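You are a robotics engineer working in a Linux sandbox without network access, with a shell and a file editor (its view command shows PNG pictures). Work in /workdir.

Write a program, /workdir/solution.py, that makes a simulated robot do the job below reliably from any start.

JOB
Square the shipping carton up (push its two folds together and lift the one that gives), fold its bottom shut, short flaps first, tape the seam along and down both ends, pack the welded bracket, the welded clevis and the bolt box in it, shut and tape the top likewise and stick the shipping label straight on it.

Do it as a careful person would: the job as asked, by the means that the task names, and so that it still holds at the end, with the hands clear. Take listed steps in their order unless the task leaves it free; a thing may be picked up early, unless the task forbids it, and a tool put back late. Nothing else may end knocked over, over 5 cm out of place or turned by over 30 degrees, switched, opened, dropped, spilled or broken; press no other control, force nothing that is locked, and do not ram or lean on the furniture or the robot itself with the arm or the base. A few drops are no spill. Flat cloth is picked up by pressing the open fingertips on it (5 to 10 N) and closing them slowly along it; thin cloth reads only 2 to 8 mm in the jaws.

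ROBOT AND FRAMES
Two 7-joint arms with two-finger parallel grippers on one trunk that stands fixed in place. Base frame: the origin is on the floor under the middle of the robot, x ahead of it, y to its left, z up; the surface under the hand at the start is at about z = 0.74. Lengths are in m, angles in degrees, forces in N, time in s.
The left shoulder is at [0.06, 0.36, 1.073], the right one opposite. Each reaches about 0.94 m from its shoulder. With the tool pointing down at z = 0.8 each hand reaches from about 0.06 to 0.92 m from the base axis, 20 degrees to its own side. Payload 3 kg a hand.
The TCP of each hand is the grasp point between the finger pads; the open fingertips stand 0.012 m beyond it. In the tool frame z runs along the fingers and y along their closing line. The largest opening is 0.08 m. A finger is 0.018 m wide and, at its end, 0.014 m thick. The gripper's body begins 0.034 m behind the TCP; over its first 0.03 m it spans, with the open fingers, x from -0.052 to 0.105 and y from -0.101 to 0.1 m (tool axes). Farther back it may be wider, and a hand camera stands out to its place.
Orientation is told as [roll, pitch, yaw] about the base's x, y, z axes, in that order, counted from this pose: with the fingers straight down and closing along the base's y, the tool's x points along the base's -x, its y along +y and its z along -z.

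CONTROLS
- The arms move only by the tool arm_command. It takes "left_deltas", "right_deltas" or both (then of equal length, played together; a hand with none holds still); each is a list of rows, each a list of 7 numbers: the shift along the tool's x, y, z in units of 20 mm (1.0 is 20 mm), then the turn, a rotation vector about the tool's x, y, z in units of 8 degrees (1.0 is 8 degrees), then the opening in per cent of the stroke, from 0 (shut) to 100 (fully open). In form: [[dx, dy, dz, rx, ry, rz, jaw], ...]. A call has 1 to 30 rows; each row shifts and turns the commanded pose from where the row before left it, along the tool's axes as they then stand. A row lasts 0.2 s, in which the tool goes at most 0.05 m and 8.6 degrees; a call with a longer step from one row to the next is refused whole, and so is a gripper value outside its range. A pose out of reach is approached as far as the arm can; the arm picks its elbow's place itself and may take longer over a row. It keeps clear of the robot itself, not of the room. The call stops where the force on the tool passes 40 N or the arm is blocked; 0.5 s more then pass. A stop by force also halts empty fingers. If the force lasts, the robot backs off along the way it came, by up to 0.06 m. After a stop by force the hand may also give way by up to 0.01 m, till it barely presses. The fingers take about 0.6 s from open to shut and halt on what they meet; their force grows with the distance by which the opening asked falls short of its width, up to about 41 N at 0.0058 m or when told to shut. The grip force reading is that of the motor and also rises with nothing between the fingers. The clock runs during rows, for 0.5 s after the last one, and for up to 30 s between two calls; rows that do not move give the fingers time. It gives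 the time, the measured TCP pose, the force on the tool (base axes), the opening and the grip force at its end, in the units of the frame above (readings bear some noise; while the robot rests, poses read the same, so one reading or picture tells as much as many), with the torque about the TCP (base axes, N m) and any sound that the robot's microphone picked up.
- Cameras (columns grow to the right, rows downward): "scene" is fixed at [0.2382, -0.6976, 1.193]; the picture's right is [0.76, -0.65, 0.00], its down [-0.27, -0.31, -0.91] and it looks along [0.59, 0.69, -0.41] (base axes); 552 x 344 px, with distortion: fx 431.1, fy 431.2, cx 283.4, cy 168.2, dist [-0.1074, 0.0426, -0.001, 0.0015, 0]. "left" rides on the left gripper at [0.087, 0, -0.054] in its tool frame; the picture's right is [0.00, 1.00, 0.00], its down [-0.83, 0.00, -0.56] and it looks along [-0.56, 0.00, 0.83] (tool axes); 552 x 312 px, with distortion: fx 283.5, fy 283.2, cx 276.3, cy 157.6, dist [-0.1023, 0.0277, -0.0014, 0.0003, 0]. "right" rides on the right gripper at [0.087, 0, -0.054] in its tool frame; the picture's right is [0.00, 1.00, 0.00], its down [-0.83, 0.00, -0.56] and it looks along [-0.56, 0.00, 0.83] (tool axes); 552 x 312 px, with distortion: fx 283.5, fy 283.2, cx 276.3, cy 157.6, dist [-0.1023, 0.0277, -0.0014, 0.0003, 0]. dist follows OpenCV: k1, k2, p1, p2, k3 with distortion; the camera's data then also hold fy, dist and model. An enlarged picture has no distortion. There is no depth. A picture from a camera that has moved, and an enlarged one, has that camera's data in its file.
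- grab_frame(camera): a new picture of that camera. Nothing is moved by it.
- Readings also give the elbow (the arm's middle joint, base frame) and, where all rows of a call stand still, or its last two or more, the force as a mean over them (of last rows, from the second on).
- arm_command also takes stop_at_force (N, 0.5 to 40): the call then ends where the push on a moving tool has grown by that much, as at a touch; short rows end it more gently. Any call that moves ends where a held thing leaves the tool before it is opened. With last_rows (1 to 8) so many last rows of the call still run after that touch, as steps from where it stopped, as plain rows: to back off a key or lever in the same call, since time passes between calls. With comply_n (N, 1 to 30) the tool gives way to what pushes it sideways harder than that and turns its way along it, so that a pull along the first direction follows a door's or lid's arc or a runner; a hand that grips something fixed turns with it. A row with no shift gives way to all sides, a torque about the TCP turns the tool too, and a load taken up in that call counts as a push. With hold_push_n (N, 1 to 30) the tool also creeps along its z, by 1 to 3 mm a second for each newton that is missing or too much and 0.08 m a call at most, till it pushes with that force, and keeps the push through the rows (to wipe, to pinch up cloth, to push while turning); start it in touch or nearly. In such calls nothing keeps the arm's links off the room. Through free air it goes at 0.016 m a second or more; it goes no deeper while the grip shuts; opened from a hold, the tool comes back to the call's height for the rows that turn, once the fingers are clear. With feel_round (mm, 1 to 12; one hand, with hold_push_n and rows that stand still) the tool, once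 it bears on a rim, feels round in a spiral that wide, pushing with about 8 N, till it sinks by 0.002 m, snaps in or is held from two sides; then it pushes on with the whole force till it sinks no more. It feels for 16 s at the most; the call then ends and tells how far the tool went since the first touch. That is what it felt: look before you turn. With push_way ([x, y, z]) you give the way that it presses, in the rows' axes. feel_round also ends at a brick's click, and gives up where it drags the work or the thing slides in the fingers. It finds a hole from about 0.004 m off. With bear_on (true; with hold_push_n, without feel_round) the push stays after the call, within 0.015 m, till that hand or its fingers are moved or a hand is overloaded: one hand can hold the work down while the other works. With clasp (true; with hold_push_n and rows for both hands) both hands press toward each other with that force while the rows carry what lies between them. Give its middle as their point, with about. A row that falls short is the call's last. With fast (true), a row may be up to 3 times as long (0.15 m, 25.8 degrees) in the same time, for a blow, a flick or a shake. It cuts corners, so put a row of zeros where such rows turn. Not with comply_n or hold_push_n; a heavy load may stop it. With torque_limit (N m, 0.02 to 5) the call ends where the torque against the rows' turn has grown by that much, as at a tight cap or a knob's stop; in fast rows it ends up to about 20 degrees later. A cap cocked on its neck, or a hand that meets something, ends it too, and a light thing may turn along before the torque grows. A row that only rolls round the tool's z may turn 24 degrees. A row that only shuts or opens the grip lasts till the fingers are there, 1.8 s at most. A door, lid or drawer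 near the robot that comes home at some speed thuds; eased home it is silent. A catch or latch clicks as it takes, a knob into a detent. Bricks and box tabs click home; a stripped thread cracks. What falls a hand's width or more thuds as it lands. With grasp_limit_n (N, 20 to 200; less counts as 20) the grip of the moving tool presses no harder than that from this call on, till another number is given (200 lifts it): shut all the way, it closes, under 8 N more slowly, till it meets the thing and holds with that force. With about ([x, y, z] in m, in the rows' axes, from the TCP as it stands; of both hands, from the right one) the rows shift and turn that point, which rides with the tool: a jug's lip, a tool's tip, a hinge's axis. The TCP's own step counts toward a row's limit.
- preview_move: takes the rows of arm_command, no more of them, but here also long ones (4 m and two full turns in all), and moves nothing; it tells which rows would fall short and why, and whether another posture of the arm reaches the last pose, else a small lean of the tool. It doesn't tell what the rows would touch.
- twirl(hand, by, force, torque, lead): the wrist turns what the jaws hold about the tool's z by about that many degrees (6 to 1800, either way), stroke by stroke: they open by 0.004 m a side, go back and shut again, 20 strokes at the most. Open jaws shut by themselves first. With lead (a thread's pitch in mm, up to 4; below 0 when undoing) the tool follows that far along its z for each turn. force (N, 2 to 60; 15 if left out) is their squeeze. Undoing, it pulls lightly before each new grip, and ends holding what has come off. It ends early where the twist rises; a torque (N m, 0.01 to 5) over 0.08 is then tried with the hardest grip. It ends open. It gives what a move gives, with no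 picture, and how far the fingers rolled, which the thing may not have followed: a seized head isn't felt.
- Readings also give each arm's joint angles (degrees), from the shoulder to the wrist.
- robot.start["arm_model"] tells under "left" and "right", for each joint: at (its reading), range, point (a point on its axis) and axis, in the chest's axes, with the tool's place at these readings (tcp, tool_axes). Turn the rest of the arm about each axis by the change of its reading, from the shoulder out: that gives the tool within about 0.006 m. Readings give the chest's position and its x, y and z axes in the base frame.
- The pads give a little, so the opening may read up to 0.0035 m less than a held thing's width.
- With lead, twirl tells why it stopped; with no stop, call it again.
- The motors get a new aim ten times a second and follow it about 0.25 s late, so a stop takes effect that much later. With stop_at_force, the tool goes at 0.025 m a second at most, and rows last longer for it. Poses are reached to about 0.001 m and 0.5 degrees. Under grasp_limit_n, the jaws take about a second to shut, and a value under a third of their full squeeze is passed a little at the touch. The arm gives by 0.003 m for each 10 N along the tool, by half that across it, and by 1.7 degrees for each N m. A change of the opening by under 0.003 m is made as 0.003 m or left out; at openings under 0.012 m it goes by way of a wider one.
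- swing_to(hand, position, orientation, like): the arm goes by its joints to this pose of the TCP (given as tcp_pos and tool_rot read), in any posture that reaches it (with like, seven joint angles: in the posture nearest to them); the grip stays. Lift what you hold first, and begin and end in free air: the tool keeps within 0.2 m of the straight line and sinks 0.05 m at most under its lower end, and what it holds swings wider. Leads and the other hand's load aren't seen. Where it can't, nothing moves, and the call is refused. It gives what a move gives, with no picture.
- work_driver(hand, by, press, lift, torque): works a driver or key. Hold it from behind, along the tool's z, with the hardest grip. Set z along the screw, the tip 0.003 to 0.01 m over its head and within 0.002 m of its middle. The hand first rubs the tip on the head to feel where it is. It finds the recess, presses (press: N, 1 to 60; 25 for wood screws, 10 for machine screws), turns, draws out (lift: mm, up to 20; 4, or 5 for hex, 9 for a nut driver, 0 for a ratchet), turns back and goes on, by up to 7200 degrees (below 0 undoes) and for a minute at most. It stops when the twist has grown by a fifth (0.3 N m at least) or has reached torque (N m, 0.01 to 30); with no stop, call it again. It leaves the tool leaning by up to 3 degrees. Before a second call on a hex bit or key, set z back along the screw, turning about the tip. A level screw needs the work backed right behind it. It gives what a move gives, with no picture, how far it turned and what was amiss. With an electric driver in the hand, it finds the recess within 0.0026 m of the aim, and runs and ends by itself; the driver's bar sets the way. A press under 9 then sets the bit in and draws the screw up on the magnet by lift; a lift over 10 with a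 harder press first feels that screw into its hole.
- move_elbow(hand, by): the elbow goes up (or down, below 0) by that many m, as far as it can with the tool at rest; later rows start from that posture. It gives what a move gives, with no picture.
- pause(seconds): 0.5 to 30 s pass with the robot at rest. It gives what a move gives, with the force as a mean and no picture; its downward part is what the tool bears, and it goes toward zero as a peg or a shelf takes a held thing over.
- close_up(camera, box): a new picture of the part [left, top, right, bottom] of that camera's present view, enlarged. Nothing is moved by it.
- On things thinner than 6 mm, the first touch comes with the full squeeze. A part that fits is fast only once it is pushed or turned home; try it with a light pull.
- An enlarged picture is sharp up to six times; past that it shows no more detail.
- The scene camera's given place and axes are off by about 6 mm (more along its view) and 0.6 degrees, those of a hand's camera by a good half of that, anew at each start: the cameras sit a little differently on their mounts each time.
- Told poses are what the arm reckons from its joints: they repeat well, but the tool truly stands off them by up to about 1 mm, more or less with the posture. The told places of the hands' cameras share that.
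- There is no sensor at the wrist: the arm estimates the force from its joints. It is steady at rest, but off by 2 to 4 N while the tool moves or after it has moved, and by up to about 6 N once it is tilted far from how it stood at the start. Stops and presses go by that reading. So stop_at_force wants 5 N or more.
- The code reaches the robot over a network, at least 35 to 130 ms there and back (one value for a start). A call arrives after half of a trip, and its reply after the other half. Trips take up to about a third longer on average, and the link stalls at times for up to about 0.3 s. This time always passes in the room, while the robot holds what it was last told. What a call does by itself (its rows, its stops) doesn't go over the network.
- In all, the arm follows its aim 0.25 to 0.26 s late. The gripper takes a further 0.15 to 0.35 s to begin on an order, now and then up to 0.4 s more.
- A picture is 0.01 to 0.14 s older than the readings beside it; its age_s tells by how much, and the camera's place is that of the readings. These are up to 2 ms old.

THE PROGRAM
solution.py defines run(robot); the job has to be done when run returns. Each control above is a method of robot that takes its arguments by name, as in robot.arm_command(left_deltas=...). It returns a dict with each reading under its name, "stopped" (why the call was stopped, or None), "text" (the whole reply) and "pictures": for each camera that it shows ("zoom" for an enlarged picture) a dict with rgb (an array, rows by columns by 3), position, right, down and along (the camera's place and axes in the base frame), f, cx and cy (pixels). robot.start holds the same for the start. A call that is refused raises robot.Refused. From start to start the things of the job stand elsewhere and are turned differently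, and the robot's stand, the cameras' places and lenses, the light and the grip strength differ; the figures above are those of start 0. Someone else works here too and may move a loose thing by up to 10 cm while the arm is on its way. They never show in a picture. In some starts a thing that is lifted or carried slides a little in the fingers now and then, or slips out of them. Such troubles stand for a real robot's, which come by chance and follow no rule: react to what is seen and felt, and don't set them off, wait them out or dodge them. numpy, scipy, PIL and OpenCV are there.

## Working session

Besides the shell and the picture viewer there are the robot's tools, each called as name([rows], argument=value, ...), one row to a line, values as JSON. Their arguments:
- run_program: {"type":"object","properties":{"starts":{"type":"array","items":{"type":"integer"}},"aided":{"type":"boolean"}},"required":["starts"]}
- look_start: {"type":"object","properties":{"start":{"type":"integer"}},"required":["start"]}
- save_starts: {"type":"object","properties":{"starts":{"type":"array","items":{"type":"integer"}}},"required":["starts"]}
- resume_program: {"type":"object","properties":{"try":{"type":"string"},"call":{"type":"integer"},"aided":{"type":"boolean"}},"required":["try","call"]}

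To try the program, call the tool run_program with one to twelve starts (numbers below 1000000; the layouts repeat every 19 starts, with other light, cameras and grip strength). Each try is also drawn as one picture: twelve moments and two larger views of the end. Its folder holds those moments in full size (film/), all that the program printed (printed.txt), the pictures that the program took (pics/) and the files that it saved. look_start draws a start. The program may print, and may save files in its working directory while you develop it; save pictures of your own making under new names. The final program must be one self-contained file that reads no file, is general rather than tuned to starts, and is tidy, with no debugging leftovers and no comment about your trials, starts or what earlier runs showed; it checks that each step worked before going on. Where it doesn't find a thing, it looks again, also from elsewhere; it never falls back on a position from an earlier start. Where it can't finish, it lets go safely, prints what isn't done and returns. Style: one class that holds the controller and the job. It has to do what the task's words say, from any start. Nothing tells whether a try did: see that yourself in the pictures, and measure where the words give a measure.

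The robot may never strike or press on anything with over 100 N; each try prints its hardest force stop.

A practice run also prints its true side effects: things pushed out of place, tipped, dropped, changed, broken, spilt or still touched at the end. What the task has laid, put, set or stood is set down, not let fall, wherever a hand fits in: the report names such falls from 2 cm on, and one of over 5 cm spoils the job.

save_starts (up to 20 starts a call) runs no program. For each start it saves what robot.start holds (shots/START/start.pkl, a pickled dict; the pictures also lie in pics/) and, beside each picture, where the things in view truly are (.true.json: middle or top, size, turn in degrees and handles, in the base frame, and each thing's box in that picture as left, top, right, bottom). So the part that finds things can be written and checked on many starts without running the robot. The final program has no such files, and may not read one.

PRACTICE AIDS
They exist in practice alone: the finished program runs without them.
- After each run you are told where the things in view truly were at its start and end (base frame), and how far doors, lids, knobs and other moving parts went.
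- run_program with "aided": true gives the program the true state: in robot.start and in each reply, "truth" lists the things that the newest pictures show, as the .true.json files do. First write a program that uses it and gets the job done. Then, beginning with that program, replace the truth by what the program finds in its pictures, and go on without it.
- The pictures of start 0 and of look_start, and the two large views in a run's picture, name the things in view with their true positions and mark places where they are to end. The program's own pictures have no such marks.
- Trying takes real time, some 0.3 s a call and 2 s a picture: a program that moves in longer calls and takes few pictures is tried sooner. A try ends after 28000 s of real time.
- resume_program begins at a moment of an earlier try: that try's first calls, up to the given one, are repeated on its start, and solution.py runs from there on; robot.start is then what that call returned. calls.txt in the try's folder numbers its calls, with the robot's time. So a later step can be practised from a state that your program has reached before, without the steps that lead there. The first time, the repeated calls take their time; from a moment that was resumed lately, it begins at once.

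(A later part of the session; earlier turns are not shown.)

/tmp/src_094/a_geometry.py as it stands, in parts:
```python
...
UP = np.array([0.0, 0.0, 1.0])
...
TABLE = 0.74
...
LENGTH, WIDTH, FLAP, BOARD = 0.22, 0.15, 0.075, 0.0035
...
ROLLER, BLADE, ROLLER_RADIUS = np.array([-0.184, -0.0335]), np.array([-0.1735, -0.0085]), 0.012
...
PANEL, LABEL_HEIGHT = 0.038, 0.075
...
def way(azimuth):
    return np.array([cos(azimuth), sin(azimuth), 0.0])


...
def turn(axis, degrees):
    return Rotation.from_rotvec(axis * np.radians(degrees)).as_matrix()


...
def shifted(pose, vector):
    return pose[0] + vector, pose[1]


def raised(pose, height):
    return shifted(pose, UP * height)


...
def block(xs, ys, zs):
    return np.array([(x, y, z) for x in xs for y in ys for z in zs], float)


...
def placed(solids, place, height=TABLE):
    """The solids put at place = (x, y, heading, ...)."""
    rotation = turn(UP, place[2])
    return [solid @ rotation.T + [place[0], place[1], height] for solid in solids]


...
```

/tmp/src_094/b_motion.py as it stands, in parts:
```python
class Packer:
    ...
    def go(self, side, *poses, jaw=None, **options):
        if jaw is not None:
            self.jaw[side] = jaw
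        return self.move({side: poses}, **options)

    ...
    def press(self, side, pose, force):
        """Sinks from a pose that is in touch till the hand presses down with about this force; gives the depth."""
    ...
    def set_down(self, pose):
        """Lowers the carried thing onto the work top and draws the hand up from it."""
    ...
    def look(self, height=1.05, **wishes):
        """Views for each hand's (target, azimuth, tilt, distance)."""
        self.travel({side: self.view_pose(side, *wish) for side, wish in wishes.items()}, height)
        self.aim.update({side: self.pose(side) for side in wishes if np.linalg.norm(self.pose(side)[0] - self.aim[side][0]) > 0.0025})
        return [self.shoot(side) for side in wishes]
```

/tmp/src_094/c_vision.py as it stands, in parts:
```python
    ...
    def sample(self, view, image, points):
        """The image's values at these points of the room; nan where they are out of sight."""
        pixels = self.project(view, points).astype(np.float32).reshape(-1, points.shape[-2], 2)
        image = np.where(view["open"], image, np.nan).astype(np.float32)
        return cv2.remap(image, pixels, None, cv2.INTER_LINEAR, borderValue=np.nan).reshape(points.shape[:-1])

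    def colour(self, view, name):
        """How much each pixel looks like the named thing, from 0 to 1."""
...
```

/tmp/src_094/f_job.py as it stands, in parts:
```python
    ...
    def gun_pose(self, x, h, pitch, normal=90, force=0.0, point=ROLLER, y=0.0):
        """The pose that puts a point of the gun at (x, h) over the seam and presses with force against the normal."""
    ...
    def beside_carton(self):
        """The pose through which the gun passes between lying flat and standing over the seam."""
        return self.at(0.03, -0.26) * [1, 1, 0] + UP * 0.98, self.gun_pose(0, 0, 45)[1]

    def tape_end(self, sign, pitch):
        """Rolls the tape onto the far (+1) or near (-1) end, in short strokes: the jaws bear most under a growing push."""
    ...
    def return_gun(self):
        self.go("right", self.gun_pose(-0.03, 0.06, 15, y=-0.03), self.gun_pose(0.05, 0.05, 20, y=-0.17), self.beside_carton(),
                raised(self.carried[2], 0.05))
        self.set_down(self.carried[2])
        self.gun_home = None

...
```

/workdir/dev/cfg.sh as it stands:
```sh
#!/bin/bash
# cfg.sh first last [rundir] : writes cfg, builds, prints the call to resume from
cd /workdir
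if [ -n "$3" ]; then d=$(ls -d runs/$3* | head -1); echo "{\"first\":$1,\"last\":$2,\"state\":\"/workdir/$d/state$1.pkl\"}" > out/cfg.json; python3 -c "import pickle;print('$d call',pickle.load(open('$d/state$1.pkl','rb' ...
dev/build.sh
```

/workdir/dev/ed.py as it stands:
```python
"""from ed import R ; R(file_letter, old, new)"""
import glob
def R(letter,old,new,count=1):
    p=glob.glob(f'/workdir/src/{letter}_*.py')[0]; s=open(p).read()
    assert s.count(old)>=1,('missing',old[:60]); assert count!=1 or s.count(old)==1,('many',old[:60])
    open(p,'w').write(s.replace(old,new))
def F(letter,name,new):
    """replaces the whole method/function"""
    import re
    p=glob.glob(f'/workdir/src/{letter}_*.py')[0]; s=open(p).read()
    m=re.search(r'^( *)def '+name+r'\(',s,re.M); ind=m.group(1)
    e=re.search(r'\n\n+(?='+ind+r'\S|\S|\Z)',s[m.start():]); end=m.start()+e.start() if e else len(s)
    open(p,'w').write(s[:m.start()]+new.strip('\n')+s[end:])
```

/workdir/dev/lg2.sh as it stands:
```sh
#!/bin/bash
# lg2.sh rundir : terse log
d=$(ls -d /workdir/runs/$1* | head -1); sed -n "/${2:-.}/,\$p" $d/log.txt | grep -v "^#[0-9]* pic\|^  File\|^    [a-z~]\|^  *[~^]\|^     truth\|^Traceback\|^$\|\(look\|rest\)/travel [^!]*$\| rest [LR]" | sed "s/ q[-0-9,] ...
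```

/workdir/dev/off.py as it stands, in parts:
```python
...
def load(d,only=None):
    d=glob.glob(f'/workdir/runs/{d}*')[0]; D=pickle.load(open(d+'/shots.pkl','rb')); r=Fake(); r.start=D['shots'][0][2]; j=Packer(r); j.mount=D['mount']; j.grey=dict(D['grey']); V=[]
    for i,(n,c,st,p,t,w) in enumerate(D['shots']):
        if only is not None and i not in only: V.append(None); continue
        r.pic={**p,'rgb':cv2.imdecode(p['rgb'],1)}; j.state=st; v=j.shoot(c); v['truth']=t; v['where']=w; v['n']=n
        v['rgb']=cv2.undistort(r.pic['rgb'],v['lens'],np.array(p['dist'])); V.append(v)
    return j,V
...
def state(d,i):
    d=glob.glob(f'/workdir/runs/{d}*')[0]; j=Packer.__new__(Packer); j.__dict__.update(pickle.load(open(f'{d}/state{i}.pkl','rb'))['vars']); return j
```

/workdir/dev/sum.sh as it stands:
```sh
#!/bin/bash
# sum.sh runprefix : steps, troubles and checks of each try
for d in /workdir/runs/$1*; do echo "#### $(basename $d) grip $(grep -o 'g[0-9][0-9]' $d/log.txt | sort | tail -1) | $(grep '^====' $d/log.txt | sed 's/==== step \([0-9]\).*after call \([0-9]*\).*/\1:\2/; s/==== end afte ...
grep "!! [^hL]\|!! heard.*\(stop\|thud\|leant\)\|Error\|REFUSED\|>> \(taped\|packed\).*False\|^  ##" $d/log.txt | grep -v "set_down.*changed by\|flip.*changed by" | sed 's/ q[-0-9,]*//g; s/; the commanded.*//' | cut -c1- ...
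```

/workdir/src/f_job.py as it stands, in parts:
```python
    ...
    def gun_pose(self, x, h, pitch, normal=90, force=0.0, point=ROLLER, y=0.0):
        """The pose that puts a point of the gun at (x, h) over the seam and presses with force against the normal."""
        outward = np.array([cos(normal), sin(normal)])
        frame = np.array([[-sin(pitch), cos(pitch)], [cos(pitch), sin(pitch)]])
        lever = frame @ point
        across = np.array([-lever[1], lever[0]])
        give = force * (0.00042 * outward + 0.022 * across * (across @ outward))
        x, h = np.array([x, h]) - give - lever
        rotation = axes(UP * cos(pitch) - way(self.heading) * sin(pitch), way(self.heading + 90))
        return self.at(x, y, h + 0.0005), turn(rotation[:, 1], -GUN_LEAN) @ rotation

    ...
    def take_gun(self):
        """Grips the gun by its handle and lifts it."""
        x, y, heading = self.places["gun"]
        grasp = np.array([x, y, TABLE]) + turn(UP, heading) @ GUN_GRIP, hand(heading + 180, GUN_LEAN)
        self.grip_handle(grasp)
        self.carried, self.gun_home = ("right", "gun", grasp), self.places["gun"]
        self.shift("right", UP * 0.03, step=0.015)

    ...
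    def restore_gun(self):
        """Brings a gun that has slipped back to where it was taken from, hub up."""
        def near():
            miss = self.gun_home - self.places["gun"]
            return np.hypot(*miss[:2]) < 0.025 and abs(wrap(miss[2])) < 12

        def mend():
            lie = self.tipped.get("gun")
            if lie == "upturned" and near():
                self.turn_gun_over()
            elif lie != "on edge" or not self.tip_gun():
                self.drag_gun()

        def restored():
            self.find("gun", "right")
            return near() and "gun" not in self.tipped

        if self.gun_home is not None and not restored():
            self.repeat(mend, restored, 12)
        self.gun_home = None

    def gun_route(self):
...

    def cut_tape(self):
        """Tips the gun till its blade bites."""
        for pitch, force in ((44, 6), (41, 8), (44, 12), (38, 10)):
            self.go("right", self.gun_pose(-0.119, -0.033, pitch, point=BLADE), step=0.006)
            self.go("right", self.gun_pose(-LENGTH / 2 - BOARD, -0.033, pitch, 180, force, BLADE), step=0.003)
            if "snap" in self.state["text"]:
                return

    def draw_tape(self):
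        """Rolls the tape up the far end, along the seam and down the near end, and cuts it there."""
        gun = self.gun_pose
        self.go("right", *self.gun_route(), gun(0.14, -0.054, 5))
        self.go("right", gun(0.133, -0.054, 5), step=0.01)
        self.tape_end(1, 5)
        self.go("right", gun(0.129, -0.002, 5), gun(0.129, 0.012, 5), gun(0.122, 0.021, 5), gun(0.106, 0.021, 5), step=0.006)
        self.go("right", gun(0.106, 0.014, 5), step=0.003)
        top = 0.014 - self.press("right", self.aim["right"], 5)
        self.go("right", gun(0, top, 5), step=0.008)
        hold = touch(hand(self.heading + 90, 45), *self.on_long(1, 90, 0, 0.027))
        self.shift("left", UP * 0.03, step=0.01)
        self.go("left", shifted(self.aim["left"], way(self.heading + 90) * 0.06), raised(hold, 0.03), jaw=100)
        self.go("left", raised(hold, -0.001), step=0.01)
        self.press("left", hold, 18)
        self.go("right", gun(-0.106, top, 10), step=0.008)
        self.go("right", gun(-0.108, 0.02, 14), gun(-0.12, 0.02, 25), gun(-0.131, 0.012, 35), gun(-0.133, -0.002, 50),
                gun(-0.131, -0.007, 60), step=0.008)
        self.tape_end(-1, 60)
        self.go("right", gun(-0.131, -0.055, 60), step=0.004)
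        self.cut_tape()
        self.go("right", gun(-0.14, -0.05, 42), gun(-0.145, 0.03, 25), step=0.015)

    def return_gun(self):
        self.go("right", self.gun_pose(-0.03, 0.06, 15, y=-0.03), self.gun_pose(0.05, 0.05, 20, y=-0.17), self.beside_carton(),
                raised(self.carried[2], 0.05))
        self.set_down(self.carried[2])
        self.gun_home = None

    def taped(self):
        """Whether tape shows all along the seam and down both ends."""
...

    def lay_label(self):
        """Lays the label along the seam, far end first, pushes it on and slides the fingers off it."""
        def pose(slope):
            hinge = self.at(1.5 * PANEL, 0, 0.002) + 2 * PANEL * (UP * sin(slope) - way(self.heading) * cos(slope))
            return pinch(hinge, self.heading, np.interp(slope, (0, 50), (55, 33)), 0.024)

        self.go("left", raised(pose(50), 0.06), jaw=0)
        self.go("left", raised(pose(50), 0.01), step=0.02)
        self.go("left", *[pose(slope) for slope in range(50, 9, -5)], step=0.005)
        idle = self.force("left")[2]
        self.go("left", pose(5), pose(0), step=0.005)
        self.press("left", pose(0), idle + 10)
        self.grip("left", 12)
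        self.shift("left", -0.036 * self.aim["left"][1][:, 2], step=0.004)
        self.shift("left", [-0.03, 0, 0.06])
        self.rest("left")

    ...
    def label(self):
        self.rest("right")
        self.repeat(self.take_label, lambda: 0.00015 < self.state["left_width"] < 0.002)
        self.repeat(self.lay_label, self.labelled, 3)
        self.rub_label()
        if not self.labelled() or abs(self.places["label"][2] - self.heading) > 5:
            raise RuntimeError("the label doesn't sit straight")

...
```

```bash
cd /workdir/dev; sed -n '/def colour/,/^$/p;/def cover/,/^$/p' ../src/c_vision.py; python3 - <<'EOF'
from ed import *
R('b','''        self.gun_home = None
        self.tipped''','''        self.gun_home, self.gun_slide = None, 0.0
        self.tipped''')
R('f','''        lever = frame @ point
''','''        lever = frame @ (point - [self.gun_slide, 0])
''')
R('f','''        self.carried, self.gun_home = ("right", "gun", grasp), self.places["gun"]
''','''        self.carried, self.gun_home, self.gun_slide = ("right", "gun", grasp), self.places["gun"], 0.0
''')
R('f','''    def cut_tape(self):''','''    def tape_far_end_twisting(self):
        """For a weak grip, which bears more the further it is pried: one stroke while the wrist twists on. The gun slides a little."""
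        def pose(h, force, twist):
            position, rotation = self.gun_pose(LENGTH / 2 + BOARD + ROLLER_RADIUS, h, 8, 0, force)
            return position, rotation @ turn(UP, twist)

        rolling = [pose(h, 10, np.interp(h, (-0.052, -0.046, 0.0), (2, 6, 13))) for h in (-0.052, -0.049, *np.linspace(-0.046, 0, 9))]
        self.go("right", pose(-0.054, -2, 0), pose(-0.054, 6, 0), *rolling, pose(0, 4, 6), pose(0.002, -2, 0), step=0.006)
        self.gun_slide = 0.006

    def cut_tape(self):''')
R('f','''        self.tape_end(1, 5)
''','''        if self.state["right_gripper_force"] > 23.5:
            self.tape_end(1, 5)
        else:
            self.tape_far_end_twisting()
''')
R('f','''        top = 0.014 - self.press("right", self.aim["right"], 5)
''','''        higher = self.gun_slide - self.press("right", self.aim["right"], 5)
        self.gun_slide, top = max(higher, 0.0), 0.014 + min(higher, 0.0)
''')
F('f','return_gun','''    def return_gun(self):
        home = shifted(self.carried[2], -way(self.gun_home[2]) * self.gun_slide)
        self.go("right", self.gun_pose(-0.03, 0.06, 15, y=-0.03), self.gun_pose(0.05, 0.05, 20, y=-0.17), self.beside_carton(),
                raised(home, 0.05))
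        self.set_down(home)
        self.gun_home = None
''')
R('f','''    def lay_label(self):''','''    def has_label(self):
        """Whether the label is felt between the fingers or, since it is so thin, is at least gone from the feeder."""
        if self.state["left_width"] > 0.00015:
            return self.state["left_width"] < 0.002
        x, y, heading = self.places["feeder"]
        view, = self.look(left=((x, y, TABLE + 0.07), 180 + heading, 35, 0.25))
        patches, = placed([block((0.0, 0.02, 0.04), (-0.03, -0.02, 0.02, 0.03), [LABEL_HEIGHT])], self.places["feeder"])
        return np.nanmean(self.sample(view, self.colour(view, "label"), patches)) < 0.25

    def lay_label(self):''')
R('f','''lambda: 0.00015 < self.state["left_width"] < 0.002)''','''self.has_label)''')
EOF
cd ..; cat > /tmp/t.py <<'EOF'
exec(open('/workdir/dev/off.py').read())
for r in ('094_start235','094_start229','094_start233','094_start241','094_start243'):
    s=state(r,8); n0=pickle.load(open(f'/workdir/runs/{r}/state8.pkl','rb'))['n']
    D=pickle.load(open(f'/workdir/runs/{r}/shots.pkl','rb'))['shots']; idx=[i for i,x in enumerate(D) if x[0]>n0 and x[1]=='left'][:4]
    j,V=load(r,only=idx); patches, = placed([block((0.0, 0.02, 0.04), (-0.03, -0.02, 0.02, 0.03), [LABEL_HEIGHT])], s.places["feeder"])
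    print(r,[(V[i]['n'],round(float(np.nanmean(j.sample(V[i], j.colour(V[i], "label"), patches))),2)) for i in idx])
EOF
python3 /tmp/t.py; sed -i 's/    if saved: job.__dict__.update(saved\[.vars.\])/    if saved: job.__dict__.update(saved["vars"]); job.tipped = job.tipped or {}/' dev/hook.py; dev/cfg.sh 3 8 094_start237
```

```text
    def colour(self, view, name):
        """How much each pixel looks like the named thing, from 0 to 1."""
        if name not in view:
            tint, light = view["tint"], view["light"]
            if name == "feeder":
                share = (0.9 - light) / 0.5 * (np.abs(cv2.blur(tint, (3, 3)) - [-0.08, 0.19]).max(axis=2) < 0.14)
            elif name == "label":
                share = cv2.morphologyEx((light - 0.3) / 0.6 * (tint[..., 1] > -0.1), cv2.MORPH_CLOSE, np.ones((5, 5)))
            else:
                r, b = TINTS[name]
                size = np.hypot(r, b)
                along, aside = tint @ [r / size, b / size], tint @ [b / size, -r / size]
                share = along / size * (np.abs(aside) < 0.08 + 0.25 * along)
            share = np.clip(share, 0, 1).astype(np.float32)
            if name not in ("card", "tape", "label"):
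                inside = np.zeros(share.shape, np.uint8)
                for outline in self.blobs(share * view["open"]):
                    cv2.fillPoly(inside, [cv2.convexHull(outline) if name in ("bolt box", "feeder") else outline], 1)
                share = np.maximum(share, cv2.erode(inside, np.ones((5, 5))))
            view[name] = share
        return view[name]

    def cover(self, views, name, solids):
        """Pixels of the solids that show the colour, less those that don't."""
        return sum(((2 * self.colour(view, name) - 1) * view["open"])[self.paint(view, solids) > 0].sum() for view in views)

094_start235 [(366, 0.85), (373, 0.01), (375, 0.27), (378, 0.0)]
094_start229 [(368, 1.0)]
094_start233 [(368, 0.99)]
094_start241 [(379, 0.93)]
094_start243 [(423, 0.98)]
runs/094_start237 call 114
```

resume_program(try="094_start237", call=114, aided=true)

```text
start 237: the program ran to its end; ended at 1138 s after 451 calls; force stops 0; side effects: none; picture: runs/098_start237/film.png
truly, at the start (base frame, m): shipping carton middle [0.73, -0.225, 0.742], turned -90.0 degrees; welded bracket middle [0.693, -0.057, 0.759], turned -128.0 degrees; shipping carton inside top [0.685, -0.225, 0.818], turned -90.0 degrees; welded clevis middle [0.646, 0.134, 0.759], turned -104.0 degrees; bolt box middle [0.768, 0.122, 0.756], turned 112.0 degrees; shipping label middle [0.82, -0.01, 0.815], turned -90.0 degrees; shipping carton back bottom flap middle [0.641, -0.375, 0.751], turned to 0.0 degrees (shut 90.0, open 0.0); shipping carton right bottom flap middle [0.645, -0.41, 0.744], turned to -0.0 degrees (shut 90.0, open 0.0); shipping carton front bottom flap middle [0.641, -0.225, 0.742], turned to 0.0 degrees (shut 90.0, open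 0.0); shipping carton back wall middle [0.73, -0.375, 0.751], turned to 178.0 degrees (shut 90.0, open 0.0); shipping carton right wall middle [0.73, -0.41, 0.744], turned to 2.0 degrees (shut 90.0, open 0.0); label feeder middle [0.846, -0.01, 0.777], turned -90.0 degrees; shipping carton left bottom flap middle [0.645, -0.19, 0.748], turned to 0.0 degrees (shut 90.0, open 0.0); shipping carton left wall middle [0.73, -0.19, 0.748], turned to 2.0 degrees (shut 90.0, open 0.0); shipping carton back top flap middle [0.819, -0.375, 0.751], turned to 0.0 degrees (shut 90.0, open 0.0); shipping carton right top flap middle [0.815, -0.41, 0.744], turned to -0.0 degrees (shut 90.0, open 0.0)
truly, at the end (base frame, m): shipping carton middle [0.678, -0.349, 0.792], turned 173.0 degrees; shipping label middle [0.686, -0.274, 0.845], turned -97.0 degrees; shipping carton front top flap middle [0.682, -0.311, 0.843], turned to 90.2 degrees (shut 90.0, open 0.0); shipping carton right top flap middle [0.61, -0.262, 0.839], turned to 89.9 degrees (shut 90.0, open 0.0); shipping carton right wall middle [0.572, -0.259, 0.792], turned to 87.4 degrees (shut 90.0, open 0.0); shipping carton back top flap middle [0.685, -0.234, 0.843], turned to 90.2 degrees (shut 90.0, open 0.0); shipping carton left top flap middle [0.756, -0.283, 0.839], turned to 89.9 degrees (shut 90.0, open 0.0); shipping carton front bottom flap middle [0.682, -0.311, 0.742], turned to 90.0 degrees (shut 90.0, open 0.0); red tape gun middle [0.759, -0.595, 0.769], turned 11.0 degrees
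truly, parts that move: shipping carton back bottom flap turns from 90 (shut) to 0 (open) degrees: 0 at the start, 0 to 90.3 on the way, 90 at the end; shipping carton right bottom flap turns from 90 (shut) to 0 (open) degrees: -0 at the start, -0 to 90 on the way, 89.7 at the end; shipping carton front bottom flap turns from 90 (shut) to 0 (open) degrees: 0 at the start, 0 to 90 on the way, 90 at the end; shipping carton back wall turns from 90 (shut) to 0 (open) degrees: 178 at the start, 92.6 to 178 on the way, 92.6 at the end; shipping carton right wall turns from 90 (shut) to 0 (open) degrees: 2 at the start, 2 to 87.4 on the way, 87.4 at the end; shipping carton left bottom flap turns from 90 (shut) to 0 (open) degrees: 0 at the start, 0 to 90 on the way, 89.7 at the end; shipping carton left wall turns from 90 (shut) to 0 (open) degrees: 2 at the start, 2 to 87.4 on the way, 87.4 at the end; shipping carton back top flap turns from 90 (shut) to 0 (open) degrees: 0 at the start, -142.3 to 90.3 on the way, 90.2 at the end
```

```bash
cd /workdir; dev/sum.sh 098 | cut -c1-150;  W=170 dev/lg2.sh 098 "take_gun R" | grep "twisting\|press R\|tape_end\|snap\|spot gun" | cut -c1-100 | head -30
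```

```text
#### 098_start237 grip g21 | 3:114 4:241 5:263 6:360 7:400 8:533 end 563 
  >> taped () False
  >> taped () False
#127 246 draw_tape/tape_far_end_twisting R 800,-288,1106 F0,-2,-7 w22.0g20 !! heard: rip, rip
#130 251 draw_tape/press R 787,-287,1124 F2,-1,3 w22.0g20
#131 251 draw_tape/press R 787,-286,1123 F2,-1,4 w22.0g20
#141 275 draw_tape/tape_end R 397,-230,1029 F2,-2,-5 w23.2g20 !! heard: rip
#142 278 draw_tape/tape_end R 397,-230,1010 F2,-3,-6 w23.2g21
#143 280 draw_tape/tape_end R 398,-231,996 F2,-2,-6 w23.2g20
#144 283 draw_tape/tape_end R 397,-231,981 F1,-2,-6 w23.2g20
#155 304 tape_once/return_gun R 703,-629,818 F-0,-0,-4 w22.0g20 !! heard: snap
#178 343 hold_longs/press R 663,-302,933 F-2,-2,9 w48.1
 >> spot gun [ 0.7489 -0.6029 10.1424] match 0.88 truth ([0.75, -0.603, 0.769], 10.0, 0)
#199 386 draw_tape/tape_far_end_twisting R 800,-288,1106 F1,-1,-7 w22.0g20 !! heard: rip, rip
#202 391 draw_tape/press R 788,-286,1122 F1,-2,-1 w22.0g20 !! heard: rip
#203 392 draw_tape/press R 787,-286,1122 F1,-2,3 w22.0g20
#213 415 draw_tape/tape_end R 399,-231,1029 F2,-1,-6 w23.0g20 !! heard: rip
#214 418 draw_tape/tape_end R 399,-231,1009 F2,-1,-6 w23.0g20 !! heard: rip
#215 420 draw_tape/tape_end R 399,-231,995 F1,-3,-6 w23.0g20 !! heard: rip
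#216 423 draw_tape/tape_end R 399,-231,981 F1,-2,-5 w23.0g20
#223 433 draw_tape/cut_tape R 448,-238,1019 F-8,0,-4 w23.2g20 !! heard: snap
#391 799 hold_longs/press R 667,-305,859 F0,0,7 w47.7
#392 800 hold_longs/press R 667,-305,859 F-0,0,9 w47.7
 >> spot gun [ 0.7564 -0.5986 10.3354] match 0.88 truth ([0.757, -0.599, 0.769], 10.0, 0)
#413 844 draw_tape/tape_far_end_twisting R 804,-295,1034 F-1,-1,-7 w22.0g20 !! heard: rip, rip
#416 848 draw_tape/press R 792,-293,1048 F0,-1,-4 w22.0g19
#417 849 draw_tape/press R 792,-293,1047 F0,-1,2 w22.0g20 !! heard: rip
#418 850 draw_tape/press R 792,-293,1047 F0,-1,4 w22.0g20
#428 874 draw_tape/tape_end R 404,-232,956 F-2,-3,0 w22.0g20
#429 876 draw_tape/tape_end R 404,-232,938 F-1,-1,2 w23.2g20
#430 879 draw_tape/tape_end R 404,-232,924 F-5,-0,5 w23.9g20
#431 881 draw_tape/tape_end R 404,-231,910 F-6,-1,6 w25.5g20
#442 902 tape_once/return_gun R 720,-623,819 F-1,-1,-5 w22.0g20 !! heard: snap
```

```bash
cd /workdir; wc -l src/*; ls dev runs | tail -60
```

```text
  196 src/a_geometry.py
  183 src/b_motion.py
  240 src/c_vision.py
  101 src/d_find.py
  123 src/e_parts.py
  630 src/f_job.py
 1473 total
073_start0
074_start0
075_start0
076_start0
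077_start0
078_start0
079_start0
080_start0
081_start100
081_start101
081_start102
081_start104
081_start105
081_start109
082_start191
082_start192
082_start193
082_start194
082_start197
082_start202
082_start203
082_start207
083_start191
084_start191
085_start191
086_start191
087_start191
088_start191
089_start191
090_start191
091_start191
092_start209
092_start210
092_start214
092_start215
092_start216
092_start217
092_start218
092_start219
092_start220
092_start221
092_start222
092_start223
093_start209
094_start229
094_start233
094_start234
094_start235
094_start236
094_start237
094_start238
094_start239
094_start240
094_start241
094_start242
094_start243
095_start237
096_start237
097_start237
098_start237
```

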